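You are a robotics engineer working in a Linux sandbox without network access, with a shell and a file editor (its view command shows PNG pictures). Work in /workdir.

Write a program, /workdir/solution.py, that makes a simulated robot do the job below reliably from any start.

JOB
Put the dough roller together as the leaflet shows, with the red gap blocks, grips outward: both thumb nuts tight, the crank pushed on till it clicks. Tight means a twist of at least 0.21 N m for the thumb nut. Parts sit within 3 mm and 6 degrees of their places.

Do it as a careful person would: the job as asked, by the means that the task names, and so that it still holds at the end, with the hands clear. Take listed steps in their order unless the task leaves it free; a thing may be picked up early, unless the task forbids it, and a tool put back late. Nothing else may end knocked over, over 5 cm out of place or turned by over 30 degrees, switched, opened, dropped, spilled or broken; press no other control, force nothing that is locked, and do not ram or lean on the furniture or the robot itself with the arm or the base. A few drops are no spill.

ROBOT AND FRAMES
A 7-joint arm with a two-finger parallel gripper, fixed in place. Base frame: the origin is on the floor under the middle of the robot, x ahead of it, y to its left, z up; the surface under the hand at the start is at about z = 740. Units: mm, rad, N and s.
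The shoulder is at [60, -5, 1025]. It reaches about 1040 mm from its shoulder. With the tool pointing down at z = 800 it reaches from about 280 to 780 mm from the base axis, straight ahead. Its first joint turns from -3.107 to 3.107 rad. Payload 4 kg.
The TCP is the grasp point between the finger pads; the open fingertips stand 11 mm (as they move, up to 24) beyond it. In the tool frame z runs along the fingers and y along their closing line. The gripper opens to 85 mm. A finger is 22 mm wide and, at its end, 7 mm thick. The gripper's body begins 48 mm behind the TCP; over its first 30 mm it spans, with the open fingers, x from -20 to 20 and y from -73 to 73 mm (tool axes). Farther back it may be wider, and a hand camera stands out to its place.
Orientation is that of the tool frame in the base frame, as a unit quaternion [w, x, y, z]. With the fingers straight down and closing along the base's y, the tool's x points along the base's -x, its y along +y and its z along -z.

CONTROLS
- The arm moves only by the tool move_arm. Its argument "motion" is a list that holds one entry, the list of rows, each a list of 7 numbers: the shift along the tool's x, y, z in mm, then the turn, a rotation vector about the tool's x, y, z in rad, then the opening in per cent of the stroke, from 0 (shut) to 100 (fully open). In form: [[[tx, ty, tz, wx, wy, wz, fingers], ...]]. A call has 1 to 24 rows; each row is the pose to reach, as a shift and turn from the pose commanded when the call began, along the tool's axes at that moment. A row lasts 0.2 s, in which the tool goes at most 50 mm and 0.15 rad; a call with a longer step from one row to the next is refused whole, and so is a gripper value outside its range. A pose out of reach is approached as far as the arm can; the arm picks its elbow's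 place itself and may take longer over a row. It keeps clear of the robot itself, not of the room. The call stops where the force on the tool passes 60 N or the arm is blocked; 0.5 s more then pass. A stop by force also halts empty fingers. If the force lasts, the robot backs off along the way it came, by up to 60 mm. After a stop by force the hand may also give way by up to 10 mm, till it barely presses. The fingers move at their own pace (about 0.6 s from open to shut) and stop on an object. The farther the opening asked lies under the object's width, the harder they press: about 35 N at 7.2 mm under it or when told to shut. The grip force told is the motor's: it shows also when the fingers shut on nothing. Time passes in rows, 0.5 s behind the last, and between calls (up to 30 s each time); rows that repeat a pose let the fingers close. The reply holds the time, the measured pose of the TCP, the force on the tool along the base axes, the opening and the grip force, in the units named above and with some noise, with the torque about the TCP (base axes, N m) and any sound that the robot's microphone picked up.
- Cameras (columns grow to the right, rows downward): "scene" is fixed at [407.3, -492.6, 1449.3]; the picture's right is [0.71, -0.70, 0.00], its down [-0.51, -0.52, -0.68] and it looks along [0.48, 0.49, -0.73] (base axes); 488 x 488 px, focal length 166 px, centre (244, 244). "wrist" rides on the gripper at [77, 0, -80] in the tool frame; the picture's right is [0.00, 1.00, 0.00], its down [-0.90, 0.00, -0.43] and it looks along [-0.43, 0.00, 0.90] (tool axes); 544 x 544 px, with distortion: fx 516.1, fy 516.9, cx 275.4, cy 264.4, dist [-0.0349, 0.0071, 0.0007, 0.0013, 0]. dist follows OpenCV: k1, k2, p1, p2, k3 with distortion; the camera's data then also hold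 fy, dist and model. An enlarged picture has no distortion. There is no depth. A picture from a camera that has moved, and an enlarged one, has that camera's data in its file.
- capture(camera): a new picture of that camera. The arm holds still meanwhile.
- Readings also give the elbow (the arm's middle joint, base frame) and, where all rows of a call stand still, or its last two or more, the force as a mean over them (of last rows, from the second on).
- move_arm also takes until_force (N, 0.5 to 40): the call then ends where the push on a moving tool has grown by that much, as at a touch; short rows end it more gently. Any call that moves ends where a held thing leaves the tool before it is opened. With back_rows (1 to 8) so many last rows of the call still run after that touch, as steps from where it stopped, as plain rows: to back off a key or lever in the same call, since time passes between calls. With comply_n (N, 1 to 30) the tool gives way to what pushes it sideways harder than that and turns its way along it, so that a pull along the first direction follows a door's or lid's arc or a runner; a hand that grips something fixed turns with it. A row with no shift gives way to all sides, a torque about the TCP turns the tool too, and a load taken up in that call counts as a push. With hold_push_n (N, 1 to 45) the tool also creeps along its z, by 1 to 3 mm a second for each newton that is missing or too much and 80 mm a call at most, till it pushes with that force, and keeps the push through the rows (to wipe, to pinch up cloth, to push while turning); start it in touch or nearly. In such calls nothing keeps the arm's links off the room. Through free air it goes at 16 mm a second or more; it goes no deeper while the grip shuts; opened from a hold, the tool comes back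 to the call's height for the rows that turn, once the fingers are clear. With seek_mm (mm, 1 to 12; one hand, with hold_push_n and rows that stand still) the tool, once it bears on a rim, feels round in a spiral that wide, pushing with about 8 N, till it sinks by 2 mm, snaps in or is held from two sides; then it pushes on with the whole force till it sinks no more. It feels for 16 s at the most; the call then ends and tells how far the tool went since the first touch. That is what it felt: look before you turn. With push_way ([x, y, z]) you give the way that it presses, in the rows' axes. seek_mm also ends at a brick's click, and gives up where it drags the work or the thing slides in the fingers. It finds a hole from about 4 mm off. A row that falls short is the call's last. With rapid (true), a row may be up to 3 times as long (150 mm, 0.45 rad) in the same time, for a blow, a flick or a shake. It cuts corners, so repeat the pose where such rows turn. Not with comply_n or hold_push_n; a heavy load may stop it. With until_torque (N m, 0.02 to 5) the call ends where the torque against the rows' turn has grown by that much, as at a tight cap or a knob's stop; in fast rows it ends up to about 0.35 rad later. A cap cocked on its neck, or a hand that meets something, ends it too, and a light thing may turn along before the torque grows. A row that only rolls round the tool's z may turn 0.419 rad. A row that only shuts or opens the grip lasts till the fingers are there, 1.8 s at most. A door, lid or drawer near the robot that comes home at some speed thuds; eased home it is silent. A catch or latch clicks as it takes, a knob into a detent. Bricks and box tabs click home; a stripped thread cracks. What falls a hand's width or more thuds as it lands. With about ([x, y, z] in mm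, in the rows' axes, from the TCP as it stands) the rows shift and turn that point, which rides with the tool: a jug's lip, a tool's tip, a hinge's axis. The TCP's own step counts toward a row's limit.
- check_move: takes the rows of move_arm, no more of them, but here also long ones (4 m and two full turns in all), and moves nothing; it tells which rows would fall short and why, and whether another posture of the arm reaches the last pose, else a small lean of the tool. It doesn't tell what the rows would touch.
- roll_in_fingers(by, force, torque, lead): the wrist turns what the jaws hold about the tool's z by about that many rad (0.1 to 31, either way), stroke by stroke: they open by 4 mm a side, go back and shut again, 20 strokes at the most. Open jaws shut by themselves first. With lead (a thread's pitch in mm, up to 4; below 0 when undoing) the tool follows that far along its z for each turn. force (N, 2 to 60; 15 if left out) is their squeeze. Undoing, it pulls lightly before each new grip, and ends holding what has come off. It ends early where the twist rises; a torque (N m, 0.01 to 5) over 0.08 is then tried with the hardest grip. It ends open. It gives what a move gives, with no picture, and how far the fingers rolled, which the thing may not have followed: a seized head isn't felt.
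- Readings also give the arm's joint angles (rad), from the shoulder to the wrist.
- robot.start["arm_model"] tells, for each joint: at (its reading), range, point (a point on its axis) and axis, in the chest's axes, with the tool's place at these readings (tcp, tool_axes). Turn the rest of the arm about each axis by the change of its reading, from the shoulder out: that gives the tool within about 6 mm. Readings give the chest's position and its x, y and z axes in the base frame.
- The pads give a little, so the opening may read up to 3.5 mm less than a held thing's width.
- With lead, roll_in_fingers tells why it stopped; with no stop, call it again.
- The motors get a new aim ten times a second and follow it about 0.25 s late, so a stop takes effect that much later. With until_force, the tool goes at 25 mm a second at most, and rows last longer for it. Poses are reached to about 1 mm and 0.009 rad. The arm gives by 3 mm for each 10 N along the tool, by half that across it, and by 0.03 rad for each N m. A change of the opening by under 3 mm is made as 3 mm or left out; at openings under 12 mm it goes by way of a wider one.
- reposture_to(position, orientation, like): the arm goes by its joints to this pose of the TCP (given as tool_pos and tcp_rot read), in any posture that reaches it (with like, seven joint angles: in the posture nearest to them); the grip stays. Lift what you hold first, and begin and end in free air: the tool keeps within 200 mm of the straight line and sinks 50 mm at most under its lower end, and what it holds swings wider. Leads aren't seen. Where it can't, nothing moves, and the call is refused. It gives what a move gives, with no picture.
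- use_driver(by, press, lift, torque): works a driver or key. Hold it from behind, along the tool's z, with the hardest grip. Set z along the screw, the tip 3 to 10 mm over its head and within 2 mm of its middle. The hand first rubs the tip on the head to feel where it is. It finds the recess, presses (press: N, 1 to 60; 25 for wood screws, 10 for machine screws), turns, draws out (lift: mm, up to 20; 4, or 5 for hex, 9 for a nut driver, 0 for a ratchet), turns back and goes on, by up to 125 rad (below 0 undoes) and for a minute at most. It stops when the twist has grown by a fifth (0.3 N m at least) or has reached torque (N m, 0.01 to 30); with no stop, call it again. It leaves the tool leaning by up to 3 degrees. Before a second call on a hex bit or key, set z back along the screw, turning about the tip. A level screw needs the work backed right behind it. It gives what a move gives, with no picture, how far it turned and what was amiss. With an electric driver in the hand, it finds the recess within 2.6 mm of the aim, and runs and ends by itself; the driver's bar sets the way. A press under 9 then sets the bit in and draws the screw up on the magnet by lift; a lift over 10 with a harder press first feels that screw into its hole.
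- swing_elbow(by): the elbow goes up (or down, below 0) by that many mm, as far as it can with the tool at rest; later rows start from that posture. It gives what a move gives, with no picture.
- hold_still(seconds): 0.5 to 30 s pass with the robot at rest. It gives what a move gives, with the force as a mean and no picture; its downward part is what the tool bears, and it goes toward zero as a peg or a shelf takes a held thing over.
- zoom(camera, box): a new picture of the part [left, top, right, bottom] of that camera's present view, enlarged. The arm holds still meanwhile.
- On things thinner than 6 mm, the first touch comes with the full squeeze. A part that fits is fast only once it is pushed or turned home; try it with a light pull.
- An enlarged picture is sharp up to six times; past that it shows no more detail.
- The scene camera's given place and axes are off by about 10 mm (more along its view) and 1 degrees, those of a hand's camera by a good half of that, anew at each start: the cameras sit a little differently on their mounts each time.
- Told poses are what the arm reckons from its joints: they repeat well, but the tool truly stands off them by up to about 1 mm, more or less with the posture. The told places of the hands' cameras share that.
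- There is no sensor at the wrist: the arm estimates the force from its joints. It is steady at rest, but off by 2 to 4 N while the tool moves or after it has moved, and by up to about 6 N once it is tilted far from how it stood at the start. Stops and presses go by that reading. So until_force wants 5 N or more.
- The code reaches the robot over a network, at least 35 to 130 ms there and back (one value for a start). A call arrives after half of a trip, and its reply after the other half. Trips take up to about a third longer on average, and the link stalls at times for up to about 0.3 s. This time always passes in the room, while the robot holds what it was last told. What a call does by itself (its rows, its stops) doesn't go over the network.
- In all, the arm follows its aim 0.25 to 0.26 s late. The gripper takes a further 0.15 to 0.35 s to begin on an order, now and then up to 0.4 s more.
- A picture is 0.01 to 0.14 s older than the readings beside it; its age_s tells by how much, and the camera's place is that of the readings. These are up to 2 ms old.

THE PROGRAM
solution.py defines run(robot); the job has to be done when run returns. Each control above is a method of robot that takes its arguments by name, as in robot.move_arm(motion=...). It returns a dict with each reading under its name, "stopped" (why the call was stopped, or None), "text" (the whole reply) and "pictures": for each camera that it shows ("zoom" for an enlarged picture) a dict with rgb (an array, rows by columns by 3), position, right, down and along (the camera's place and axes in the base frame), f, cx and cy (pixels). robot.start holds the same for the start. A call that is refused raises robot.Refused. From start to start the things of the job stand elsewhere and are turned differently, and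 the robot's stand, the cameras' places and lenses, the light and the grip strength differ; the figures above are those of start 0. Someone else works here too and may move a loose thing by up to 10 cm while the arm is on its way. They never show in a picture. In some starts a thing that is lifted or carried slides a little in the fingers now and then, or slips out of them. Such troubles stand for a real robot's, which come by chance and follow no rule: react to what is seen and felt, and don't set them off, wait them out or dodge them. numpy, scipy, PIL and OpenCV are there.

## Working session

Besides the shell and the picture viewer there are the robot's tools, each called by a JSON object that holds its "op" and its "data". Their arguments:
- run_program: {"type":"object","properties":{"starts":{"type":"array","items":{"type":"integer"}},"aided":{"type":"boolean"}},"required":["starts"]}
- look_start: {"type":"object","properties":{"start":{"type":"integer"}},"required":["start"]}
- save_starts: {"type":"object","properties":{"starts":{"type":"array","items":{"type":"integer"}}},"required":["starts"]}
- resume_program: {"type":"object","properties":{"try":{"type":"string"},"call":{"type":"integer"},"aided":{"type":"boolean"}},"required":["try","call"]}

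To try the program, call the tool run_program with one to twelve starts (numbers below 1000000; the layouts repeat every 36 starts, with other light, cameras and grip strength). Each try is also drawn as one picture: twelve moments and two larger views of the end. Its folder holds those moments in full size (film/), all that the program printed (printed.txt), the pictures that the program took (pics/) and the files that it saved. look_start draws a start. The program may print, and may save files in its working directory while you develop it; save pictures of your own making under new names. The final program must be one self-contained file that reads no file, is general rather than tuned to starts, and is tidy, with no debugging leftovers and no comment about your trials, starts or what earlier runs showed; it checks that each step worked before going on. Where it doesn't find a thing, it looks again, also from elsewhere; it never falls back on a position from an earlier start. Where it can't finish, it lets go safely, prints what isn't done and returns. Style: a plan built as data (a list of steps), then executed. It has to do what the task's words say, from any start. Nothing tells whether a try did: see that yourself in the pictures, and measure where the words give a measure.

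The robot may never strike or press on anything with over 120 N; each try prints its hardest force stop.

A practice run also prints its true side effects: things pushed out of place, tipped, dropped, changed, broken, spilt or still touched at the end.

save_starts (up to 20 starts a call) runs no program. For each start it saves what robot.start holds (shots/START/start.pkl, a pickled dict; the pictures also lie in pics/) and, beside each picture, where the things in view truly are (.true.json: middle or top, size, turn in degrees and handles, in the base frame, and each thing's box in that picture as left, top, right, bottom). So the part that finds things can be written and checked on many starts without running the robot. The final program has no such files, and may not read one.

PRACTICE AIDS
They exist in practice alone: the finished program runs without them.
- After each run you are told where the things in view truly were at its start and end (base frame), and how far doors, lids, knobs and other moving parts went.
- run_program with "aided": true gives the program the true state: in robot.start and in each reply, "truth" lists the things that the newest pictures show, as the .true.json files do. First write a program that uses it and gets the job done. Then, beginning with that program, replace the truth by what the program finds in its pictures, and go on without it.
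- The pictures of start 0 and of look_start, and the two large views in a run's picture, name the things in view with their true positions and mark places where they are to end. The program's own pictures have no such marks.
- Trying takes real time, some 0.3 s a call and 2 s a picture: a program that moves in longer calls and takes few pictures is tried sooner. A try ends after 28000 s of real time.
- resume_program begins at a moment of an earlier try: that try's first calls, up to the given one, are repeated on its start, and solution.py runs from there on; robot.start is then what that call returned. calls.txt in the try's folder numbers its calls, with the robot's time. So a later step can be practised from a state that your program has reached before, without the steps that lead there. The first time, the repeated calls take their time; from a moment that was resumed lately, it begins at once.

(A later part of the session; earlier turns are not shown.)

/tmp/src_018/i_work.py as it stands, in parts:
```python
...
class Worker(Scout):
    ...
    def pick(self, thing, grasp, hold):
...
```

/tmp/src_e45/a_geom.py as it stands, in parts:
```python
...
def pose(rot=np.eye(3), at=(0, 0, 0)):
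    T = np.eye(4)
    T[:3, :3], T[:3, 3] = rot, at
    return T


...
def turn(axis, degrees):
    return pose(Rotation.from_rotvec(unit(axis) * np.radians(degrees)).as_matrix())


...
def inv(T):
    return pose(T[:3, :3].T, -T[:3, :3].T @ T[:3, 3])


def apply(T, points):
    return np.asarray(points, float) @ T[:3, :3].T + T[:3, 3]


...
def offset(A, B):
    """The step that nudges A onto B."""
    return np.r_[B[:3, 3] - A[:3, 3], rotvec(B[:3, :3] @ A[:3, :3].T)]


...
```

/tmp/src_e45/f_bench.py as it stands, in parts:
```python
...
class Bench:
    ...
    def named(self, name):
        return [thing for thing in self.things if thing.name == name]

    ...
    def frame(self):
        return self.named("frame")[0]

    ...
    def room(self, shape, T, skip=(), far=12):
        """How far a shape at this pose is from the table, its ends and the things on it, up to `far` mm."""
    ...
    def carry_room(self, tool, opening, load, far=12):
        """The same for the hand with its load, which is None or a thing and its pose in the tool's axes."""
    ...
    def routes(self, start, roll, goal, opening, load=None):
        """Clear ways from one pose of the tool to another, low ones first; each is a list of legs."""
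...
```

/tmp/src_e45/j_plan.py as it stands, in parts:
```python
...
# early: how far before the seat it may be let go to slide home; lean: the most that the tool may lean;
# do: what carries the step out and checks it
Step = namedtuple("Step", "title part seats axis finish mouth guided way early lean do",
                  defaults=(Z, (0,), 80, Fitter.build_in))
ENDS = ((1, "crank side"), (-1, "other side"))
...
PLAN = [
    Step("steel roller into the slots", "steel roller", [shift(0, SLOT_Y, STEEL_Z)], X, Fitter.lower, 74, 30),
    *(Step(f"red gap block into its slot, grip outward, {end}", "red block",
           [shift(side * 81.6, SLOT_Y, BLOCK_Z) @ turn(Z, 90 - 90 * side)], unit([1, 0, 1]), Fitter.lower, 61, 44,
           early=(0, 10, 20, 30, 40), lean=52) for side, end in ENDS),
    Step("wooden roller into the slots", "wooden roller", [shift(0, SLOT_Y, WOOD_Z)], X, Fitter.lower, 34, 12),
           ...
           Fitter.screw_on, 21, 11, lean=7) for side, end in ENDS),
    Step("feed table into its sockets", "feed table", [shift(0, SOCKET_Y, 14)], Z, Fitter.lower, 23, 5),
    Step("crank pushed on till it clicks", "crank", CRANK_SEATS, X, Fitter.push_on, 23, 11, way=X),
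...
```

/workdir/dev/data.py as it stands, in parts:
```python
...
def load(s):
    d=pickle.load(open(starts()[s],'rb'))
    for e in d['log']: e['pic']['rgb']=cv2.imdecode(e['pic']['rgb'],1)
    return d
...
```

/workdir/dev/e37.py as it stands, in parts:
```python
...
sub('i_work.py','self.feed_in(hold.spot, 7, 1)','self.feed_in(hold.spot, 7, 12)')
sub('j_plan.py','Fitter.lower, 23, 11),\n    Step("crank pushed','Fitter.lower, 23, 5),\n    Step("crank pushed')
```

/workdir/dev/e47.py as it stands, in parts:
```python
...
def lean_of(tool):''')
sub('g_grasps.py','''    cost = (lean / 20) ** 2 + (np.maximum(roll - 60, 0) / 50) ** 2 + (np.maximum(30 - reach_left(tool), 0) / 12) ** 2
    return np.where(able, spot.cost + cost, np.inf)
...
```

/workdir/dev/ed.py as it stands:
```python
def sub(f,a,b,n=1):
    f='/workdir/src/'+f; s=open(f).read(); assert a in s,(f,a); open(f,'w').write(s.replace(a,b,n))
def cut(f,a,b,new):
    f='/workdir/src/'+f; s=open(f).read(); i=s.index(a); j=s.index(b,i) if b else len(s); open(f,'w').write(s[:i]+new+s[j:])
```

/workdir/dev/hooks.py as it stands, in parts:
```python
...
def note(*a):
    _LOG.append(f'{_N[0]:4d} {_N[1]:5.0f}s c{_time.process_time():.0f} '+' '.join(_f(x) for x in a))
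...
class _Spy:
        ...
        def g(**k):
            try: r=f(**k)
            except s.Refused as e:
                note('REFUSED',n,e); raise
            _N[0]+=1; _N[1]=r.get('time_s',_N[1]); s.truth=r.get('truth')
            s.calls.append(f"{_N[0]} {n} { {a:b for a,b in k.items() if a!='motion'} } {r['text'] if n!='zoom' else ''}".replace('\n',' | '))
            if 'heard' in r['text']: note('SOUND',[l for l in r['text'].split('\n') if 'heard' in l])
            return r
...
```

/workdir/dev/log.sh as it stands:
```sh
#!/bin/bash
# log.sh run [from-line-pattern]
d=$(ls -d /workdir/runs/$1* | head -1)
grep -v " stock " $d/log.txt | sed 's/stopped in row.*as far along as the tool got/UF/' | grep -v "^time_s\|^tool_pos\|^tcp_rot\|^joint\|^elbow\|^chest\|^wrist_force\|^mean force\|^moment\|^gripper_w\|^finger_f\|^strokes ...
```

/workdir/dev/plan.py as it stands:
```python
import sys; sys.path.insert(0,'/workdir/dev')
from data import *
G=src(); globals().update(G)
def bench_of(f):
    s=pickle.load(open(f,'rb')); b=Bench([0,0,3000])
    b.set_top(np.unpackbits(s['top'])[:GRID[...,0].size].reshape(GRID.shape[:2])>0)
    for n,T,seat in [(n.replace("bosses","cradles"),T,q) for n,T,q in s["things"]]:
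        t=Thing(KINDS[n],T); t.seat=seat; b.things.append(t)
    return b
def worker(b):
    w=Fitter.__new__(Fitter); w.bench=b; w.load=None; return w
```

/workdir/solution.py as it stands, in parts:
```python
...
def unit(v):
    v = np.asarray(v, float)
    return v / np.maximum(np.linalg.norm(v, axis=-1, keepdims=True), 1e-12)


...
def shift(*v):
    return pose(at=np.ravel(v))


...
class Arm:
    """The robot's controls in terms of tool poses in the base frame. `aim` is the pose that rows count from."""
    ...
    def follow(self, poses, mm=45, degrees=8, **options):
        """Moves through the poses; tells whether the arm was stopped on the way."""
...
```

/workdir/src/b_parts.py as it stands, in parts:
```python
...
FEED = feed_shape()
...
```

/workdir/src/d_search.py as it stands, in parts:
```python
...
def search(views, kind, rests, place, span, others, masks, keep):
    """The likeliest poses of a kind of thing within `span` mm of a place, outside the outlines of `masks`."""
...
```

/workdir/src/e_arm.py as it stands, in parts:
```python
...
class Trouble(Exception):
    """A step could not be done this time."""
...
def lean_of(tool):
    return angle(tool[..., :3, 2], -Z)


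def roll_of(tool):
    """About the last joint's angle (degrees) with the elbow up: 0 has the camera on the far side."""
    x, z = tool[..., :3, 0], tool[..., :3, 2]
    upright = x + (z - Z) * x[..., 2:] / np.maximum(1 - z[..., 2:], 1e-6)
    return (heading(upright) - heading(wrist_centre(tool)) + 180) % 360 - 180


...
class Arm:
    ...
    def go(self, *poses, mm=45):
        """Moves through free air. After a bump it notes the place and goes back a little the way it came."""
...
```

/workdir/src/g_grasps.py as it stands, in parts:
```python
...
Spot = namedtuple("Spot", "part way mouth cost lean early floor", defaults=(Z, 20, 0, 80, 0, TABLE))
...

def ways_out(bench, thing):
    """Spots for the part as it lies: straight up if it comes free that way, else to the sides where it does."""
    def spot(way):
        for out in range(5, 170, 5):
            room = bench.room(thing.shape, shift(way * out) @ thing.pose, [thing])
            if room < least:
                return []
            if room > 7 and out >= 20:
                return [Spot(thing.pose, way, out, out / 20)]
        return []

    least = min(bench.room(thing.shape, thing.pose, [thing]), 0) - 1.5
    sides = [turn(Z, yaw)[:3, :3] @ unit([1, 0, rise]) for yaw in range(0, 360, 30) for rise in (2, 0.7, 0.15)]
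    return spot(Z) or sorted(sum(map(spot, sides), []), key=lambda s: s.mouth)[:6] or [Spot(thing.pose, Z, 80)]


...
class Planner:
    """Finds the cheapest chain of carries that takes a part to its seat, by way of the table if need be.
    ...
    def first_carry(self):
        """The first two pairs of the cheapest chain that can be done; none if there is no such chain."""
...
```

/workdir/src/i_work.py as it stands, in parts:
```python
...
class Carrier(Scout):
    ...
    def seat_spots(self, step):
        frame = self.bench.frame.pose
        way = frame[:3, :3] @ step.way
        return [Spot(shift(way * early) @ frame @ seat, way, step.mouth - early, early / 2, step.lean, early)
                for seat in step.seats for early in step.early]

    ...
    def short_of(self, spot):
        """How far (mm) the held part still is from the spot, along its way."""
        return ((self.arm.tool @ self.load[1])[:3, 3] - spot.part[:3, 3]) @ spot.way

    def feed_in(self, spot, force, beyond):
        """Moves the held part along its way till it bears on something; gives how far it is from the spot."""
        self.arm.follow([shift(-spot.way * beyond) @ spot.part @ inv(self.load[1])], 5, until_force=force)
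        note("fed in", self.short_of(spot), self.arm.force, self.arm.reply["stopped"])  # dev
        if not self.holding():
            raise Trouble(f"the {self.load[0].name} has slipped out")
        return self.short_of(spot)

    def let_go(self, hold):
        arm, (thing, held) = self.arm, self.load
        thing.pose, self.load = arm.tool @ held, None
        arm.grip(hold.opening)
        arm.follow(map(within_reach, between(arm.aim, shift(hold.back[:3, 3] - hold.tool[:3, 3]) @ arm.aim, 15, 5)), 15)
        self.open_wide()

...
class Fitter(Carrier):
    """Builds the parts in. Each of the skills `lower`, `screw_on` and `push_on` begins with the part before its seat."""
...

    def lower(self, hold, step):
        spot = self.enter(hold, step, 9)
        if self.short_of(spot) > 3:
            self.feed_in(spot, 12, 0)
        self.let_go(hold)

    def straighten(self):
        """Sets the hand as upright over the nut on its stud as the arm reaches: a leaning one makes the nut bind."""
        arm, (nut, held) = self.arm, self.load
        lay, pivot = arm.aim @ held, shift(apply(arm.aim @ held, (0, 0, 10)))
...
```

View /tmp/m1.png

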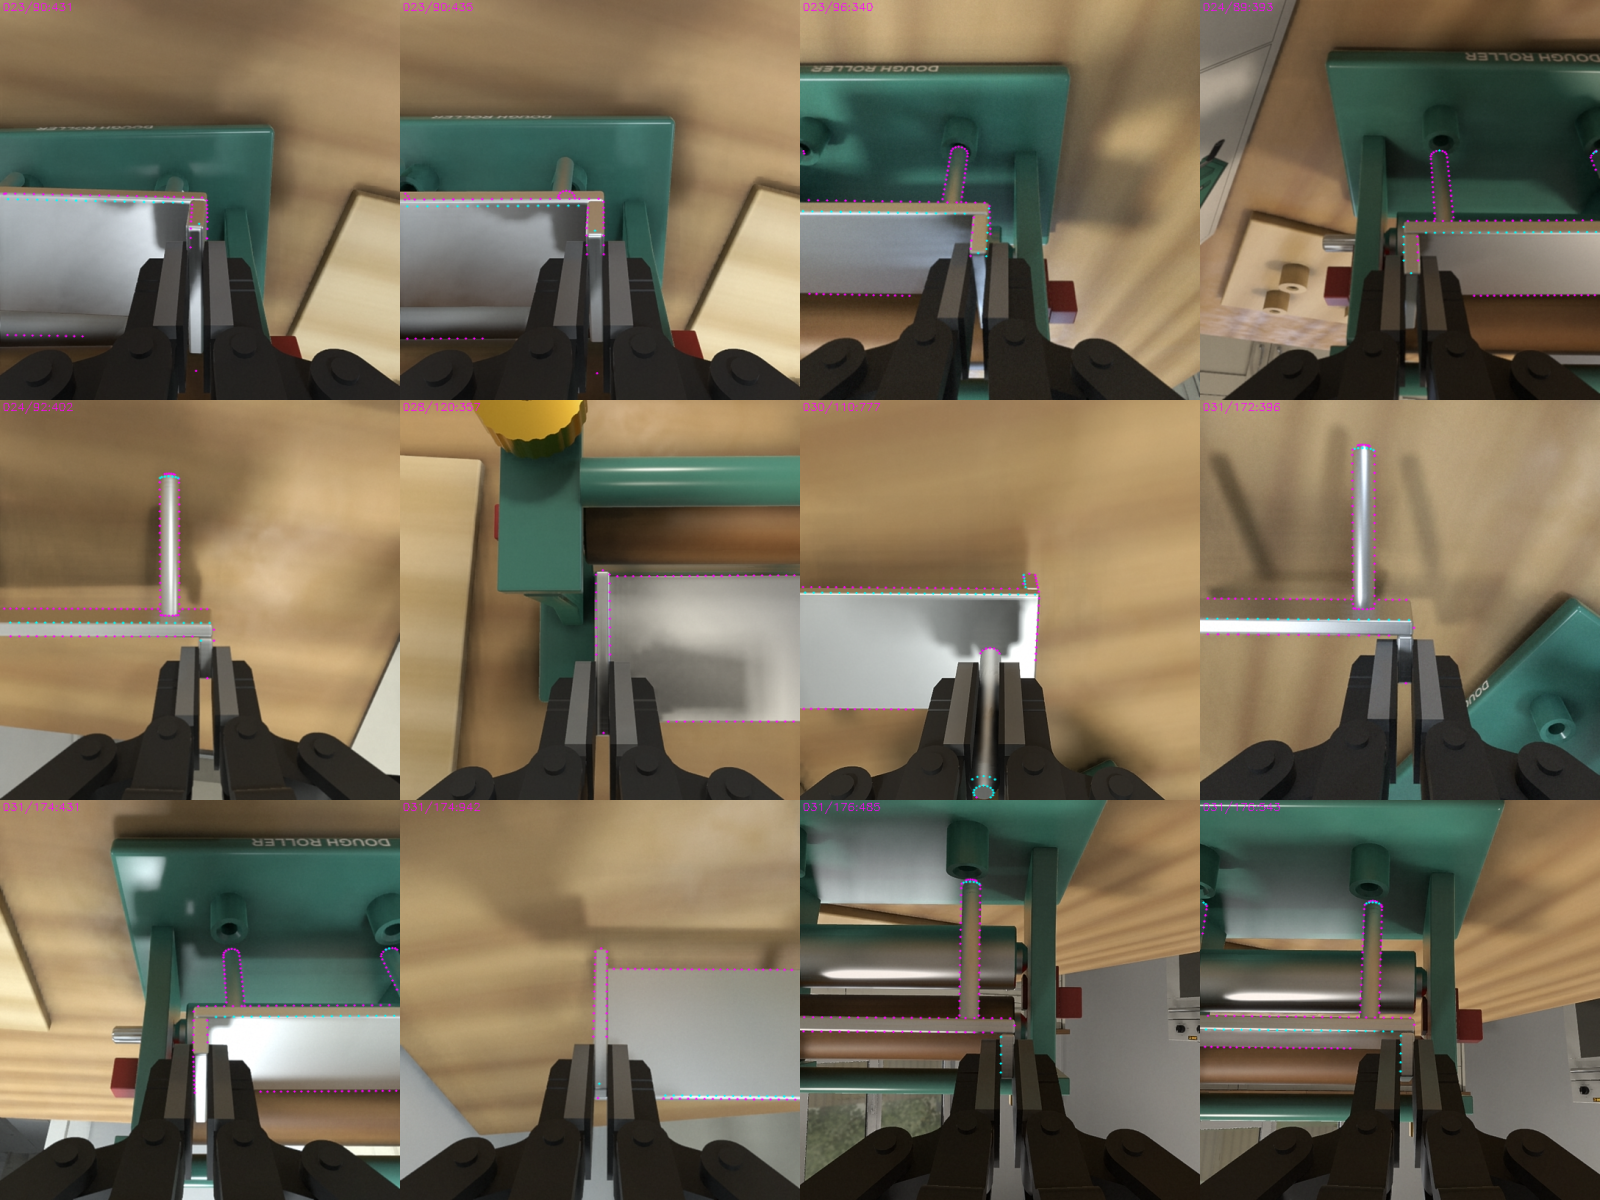

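```bash
cd /workdir; for s in 160 166 179 175; do W=160 dev/log.sh 031_start$s | awk '/STEP feed/{f=1} /STEP crank p/{f=0} f' | grep 'fed in\|plan'; done; cat > dev/x_wiggle.py <<'E'
def run(robot):
    r=robot.hold_still(seconds=0.5); robot2=type('R',(),dict(start=r,move_arm=staticmethod(robot.move_arm),hold_still=staticmethod(robot.hold_still)))
    arm=Arm(robot2); arm.asked=0; T0=arm.tool; y=T0[:3,1]; x=unit(np.cross(y,Z)); f0=arm.force
    def rep(tag): print(tag,'moved',np.round((arm.tool[:3,3]-T0[:3,3])@np.c_[y,x,Z],1),'F',np.round((arm.force-f0)@np.c_[y,x,Z],1),'M',np.round(np.array(arm.reply['moment'])@np.c_[y,x,Z],2),arm.reply['stopped'] and 'STOP')
    for d in (3,5,7,0,-3,-5,-7,0):
        arm.follow([shift(d*y)@T0]*3,2); rep(d)
    for d in (7,0,-7,0):
        arm.follow([shift(d*y)@T0],2,until_force=6); rep(f'u{d}')
E
python dev/build.py dev dev/x_wiggle.py; cat dev/build.py; tail -5 solution.py
```

```text
 458   919s c69 plan feed table site 1 width 4.60 cost 0.80 3.00 2.28 lean 0.74 0.12 roll 40.79 -86.58 early 0 open 22.60 22.60 tries 0 14 chain 1
 479   949s c70 fed in -0.44 [-0.1 0.8 3.2] None
 463   916s c79 plan feed table site 1 width 4.60 cost 0.80 3.00 2.20 lean 0.39 0.26 roll -57.07 -82.15 early 0 open 22.60 22.60 tries 0 16 chain 1
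 482   944s c80 fed in -0.54 [0.9 -0.6 1.8] None
 521   934s c69 plan feed table site 1 width 4.60 cost 1.05 14.65 3.54 lean 57.16 19.99 roll -64.47 23.50 early 0 open 22.60 22.60 tries 0 27 chain 1
 547   970s c70 fed in -0.24 [-1.4 -1.0 4.2] None
 451   911s c73 plan feed table site 1 width 4.60 cost 0.00 15.73 14.97 lean 52.86 30.00 roll -97.28 7.69 early 0 open 22.60 22.60 tries 0 8 chain 1
 474   944s c74 fed in 0.06 [3.6 0.0 -0.5] None
2179 lines
import sys,glob,base64,re
# build.py final | dev [state.pkl] [extra.py]
text=''.join(open(f).read() for f in sorted(glob.glob('/workdir/src/*.py')))
if sys.argv[1]=='final':
    out=[]; lines=text.split('\n'); dedent=False
    for l in lines:
        if l.endswith('# dev'):
            dedent=l.strip().startswith('if not restore'); continue
        out.append(l[4:] if dedent else l); dedent=False
    text='\n'.join(out)
else:
    st=[a for a in sys.argv[2:] if a.endswith('.pkl')]
    text+=''.join(open(a).read() for a in sys.argv[2:] if a.endswith('.py'))
    text+=f"\n_STATE={base64.b64encode(open(st[0],'rb').read()) if st else None!r}\n"+open('/workdir/dev/hooks.py').read()
open('/workdir/solution.py','w').write(text); compile(text,'solution.py','exec'); print(len(text.split('\n')),'lines')
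        note('   truth',c['name'],'err',(np.array(c['centre'])-th.middle)@view.tool[:3,:3],'nominal',(np.array(c['centre'])-apply(view.tool@before,th.shape.middle))@view.tool[:3,:3],'tilt',c.get('tilt'),angle(th.pose[:3,2],Z))
        s=self.robot.start['pictures']['scene']; l=apply(inv(told_pose(s)),th.middle); p=s['f']*l[:2]/l[2]+[s['cx'],s['cy']]
        z=self.robot.zoom(camera='scene',box=[*(p-40),*(p+40)])['pictures']['zoom']; e['scene']={**z,'rgb':cv2.imencode('.png',np.ascontiguousarray(z['rgb']))[1]}
    _HAND.append(e); _pickle.dump(_HAND,open('hand.pkl','wb'))
Carrier.measure_load=_ml2
```

{"op": "resume_program", "data": {"try": "031_start179", "call": 547}}

```text
start 179: the program ran to its end; ended at 987 s after 13 calls; force stops 0; side effects: roller shelf is still touched; picture: runs/032_start179/film.png
truly, at the start (base frame, mm): dough roller frame middle [581.0, -74.0, 813.0], turned -87.0 degrees; steel roller middle [714.0, -340.0, 768.0], turned 0.0 degrees; wooden roller middle [639.0, -350.0, 768.0], turned 0.0 degrees; feed table middle [443.0, -419.0, 762.0], turned 126.0 degrees; red gap block middle [670.0, 164.0, 764.0], turned -173.0 degrees; red gap block middle [576.0, 78.0, 750.0], turned 171.0 degrees; top bridge middle [522.0, 230.0, 765.0], turned 90.0 degrees; thumb nut middle [770.0, 124.0, 752.0], turned 88.0 degrees; thumb nut middle [771.0, 180.0, 749.0], turned 112.0 degrees; roller crank middle [605.0, 233.0, 761.0], turned 180.0 degrees; crank board middle [620.0, 230.0, 745.0], turned 90.0 degrees; blue gap block middle [665.0, 261.0, 763.0], turned -90.0 degrees; dough roller leaflet middle [362.0, -76.0, 873.0], turned 91.0 degrees; blue gap block middle [665.0, 319.0, 763.0], turned 90.0 degrees
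truly, at the end (base frame, mm): dough roller frame middle [581.0, -74.0, 813.0], turned -87.0 degrees; steel roller middle [600.0, -83.0, 800.0], turned 3.0 degrees; wooden roller middle [598.0, -73.0, 840.0], turned 3.0 degrees; feed table middle [545.0, -75.0, 793.0], turned -87.0 degrees; red gap block middle [602.0, -155.0, 820.0], turned -87.0 degrees; top bridge middle [598.0, -72.0, 861.0], turned -87.0 degrees; thumb nut middle [582.0, -149.0, 877.0], turned 88.0 degrees; roller crank middle [605.0, 233.0, 761.0], turned 180.0 degrees; dough roller leaflet middle [362.0, -76.0, 873.0], turned 91.0 degrees; roller board middle [618.0, -340.0, 755.0], turned 90.0 degrees; crank board middle [620.0, 230.0, 745.0], turned 90.0 degrees
3 moved [ 0.8 -0.4 -0.1] F [-4.6 -0.   0.7] M [ 0.04  0.04 -0.26] None
5 moved [ 1.  -0.2 -0.2] F [-7.1 -0.3  0.7] M [ 0.16 -0.   -0.27] None
7 moved [ 2.5 -0.6 -0.4] F [-7.7  0.8  0.7] M [ 0.23 -0.2  -0.21] None
0 moved [ 0.1 -0.3  0.1] F [ 0.1  0.9 -2.1] M [ 0.21  0.1  -0.03] None
-3 moved [-0.4 -0.   0.3] F [ 4.8  0.5 -0.9] M [ 0.16  0.14 -0.02] None
-5 moved [-0.8  0.2  1. ] F [7.1 1.9 0.1] M [ 0.07  0.24 -0.04] None
-7 moved [-0.9  0.4  1.2] F [8.7 1.6 0.5] M [0.08 0.22 0.  ] None
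0 moved [-0.1 -0.2  0. ] F [ 1.1  1.1 -1.1] M [ 0.26  0.   -0.05] None
u7 moved [ 0.9 -0.1  0. ] F [-1.   1.4 -1.6] M [ 0.28  0.1  -0.05] STOP
u0 moved [0.8 0.  0. ] F [-0.8  2.6  0.9] M [0.28 0.07 0.03] None
u-7 moved [-0.2  0.3  0. ] F [-0.2  1.6 -1.2] M [0.33 0.09 0.05] STOP
u0 moved [-0.1  0.2  0. ] F [-0.1  1.6  0.9] M [0.28 0.11 0.07] None
```

{"op": "resume_program", "data": {"try": "031_start158", "call": 422}}

```text
start 158: the program ran to its end; ended at 872 s after 13 calls; force stops 0; side effects: roller shelf is still touched; picture: runs/033_start158/film.png
truly, at the start (base frame, mm): dough roller frame middle [547.0, -48.0, 813.0], turned -8.0 degrees; steel roller middle [659.0, -348.0, 768.0], turned -1.0 degrees; wooden roller middle [584.0, -356.0, 768.0], turned -1.0 degrees; feed table middle [480.0, -344.0, 789.0], turned 89.0 degrees; red gap block middle [614.0, 123.0, 764.0], turned -92.0 degrees; red gap block middle [542.0, 292.0, 764.0], turned 80.0 degrees; top bridge middle [468.0, 197.0, 765.0], turned 89.0 degrees; thumb nut middle [775.0, 131.0, 747.0], turned 57.0 degrees; thumb nut middle [670.0, 242.0, 757.0], turned -25.0 degrees; roller crank middle [556.0, 218.0, 761.0], turned 178.0 degrees; dough roller leaflet middle [305.0, -60.0, 873.0], turned 90.0 degrees; crank board middle [571.0, 214.0, 745.0], turned 88.0 degrees; blue gap block middle [617.0, 244.0, 763.0], turned -92.0 degrees; blue gap block middle [619.0, 301.0, 763.0], turned 88.0 degrees
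truly, at the end (base frame, mm): dough roller frame middle [547.0, -48.0, 813.0], turned -8.0 degrees; wooden roller middle [550.0, -31.0, 840.0], turned 81.0 degrees; feed table middle [541.0, -61.0, 809.0], turned 171.0 degrees; red gap block middle [631.0, -43.0, 820.0], turned -8.0 degrees; top bridge middle [550.0, -31.0, 861.0], turned -8.0 degrees; thumb nut middle [621.0, -62.0, 877.0], turned 0.0 degrees; thumb nut middle [478.0, 0.0, 877.0], turned -97.0 degrees; roller crank middle [556.0, 218.0, 761.0], turned 178.0 degrees; roller board middle [565.0, -346.0, 755.0], turned 89.0 degrees; dough roller leaflet middle [305.0, -60.0, 873.0], turned 90.0 degrees; crank board middle [571.0, 214.0, 745.0], turned 88.0 degrees
3 moved [ 2.9 -0.2 -0.1] F [-1.1 -0.9  0. ] M [-0.28  0.18 -0.05] None
5 moved [ 5.  -0.2 -0.4] F [-2.2 -1.5  1.7] M [-0.27  0.44 -0.16] None
7 moved [ 6.3 -0.2 -0.4] F [-2.  -1.3  2. ] M [-0.29  0.48 -0.08] None
0 moved [ 0.3 -0.2 -0.5] F [ 1.7 -2.2 -0.1] M [-0.14  0.16 -0.05] None
-3 moved [-3.2 -0.2  0. ] F [ 0.6 -2.2 -0.2] M [-0.28  0.31 -0.01] None
-5 moved [-4.8 -0.2 -0.5] F [-0.9 -1.6 -0.6] M [-0.1   0.41 -0.07] None
-7 moved [-7.1 -0.3  0. ] F [ 0.3 -3.4 -1.3] M [-0.33  0.41 -0.14] None
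0 moved [-0.1 -0.6 -0.9] F [ 0.  -1.9  0. ] M [-0.17  0.34 -0.06] None
u7 moved [ 6.7 -0.6 -0.4] F [-0.9 -0.6  0.4] M [-0.26  0.34  0.04] None
u0 moved [ 0.7 -0.5 -0.1] F [ 1.1 -2.3 -0.1] M [-0.24  0.1   0.05] None
u-7 moved [-6.8 -0.5 -0.6] F [ 1.5 -0.2  0.4] M [0.02 0.13 0.06] None
u0 moved [-0.2 -0.5 -0.5] F [ 0.4 -1.4  0.1] M [-0.06  0.2   0.07] None
```

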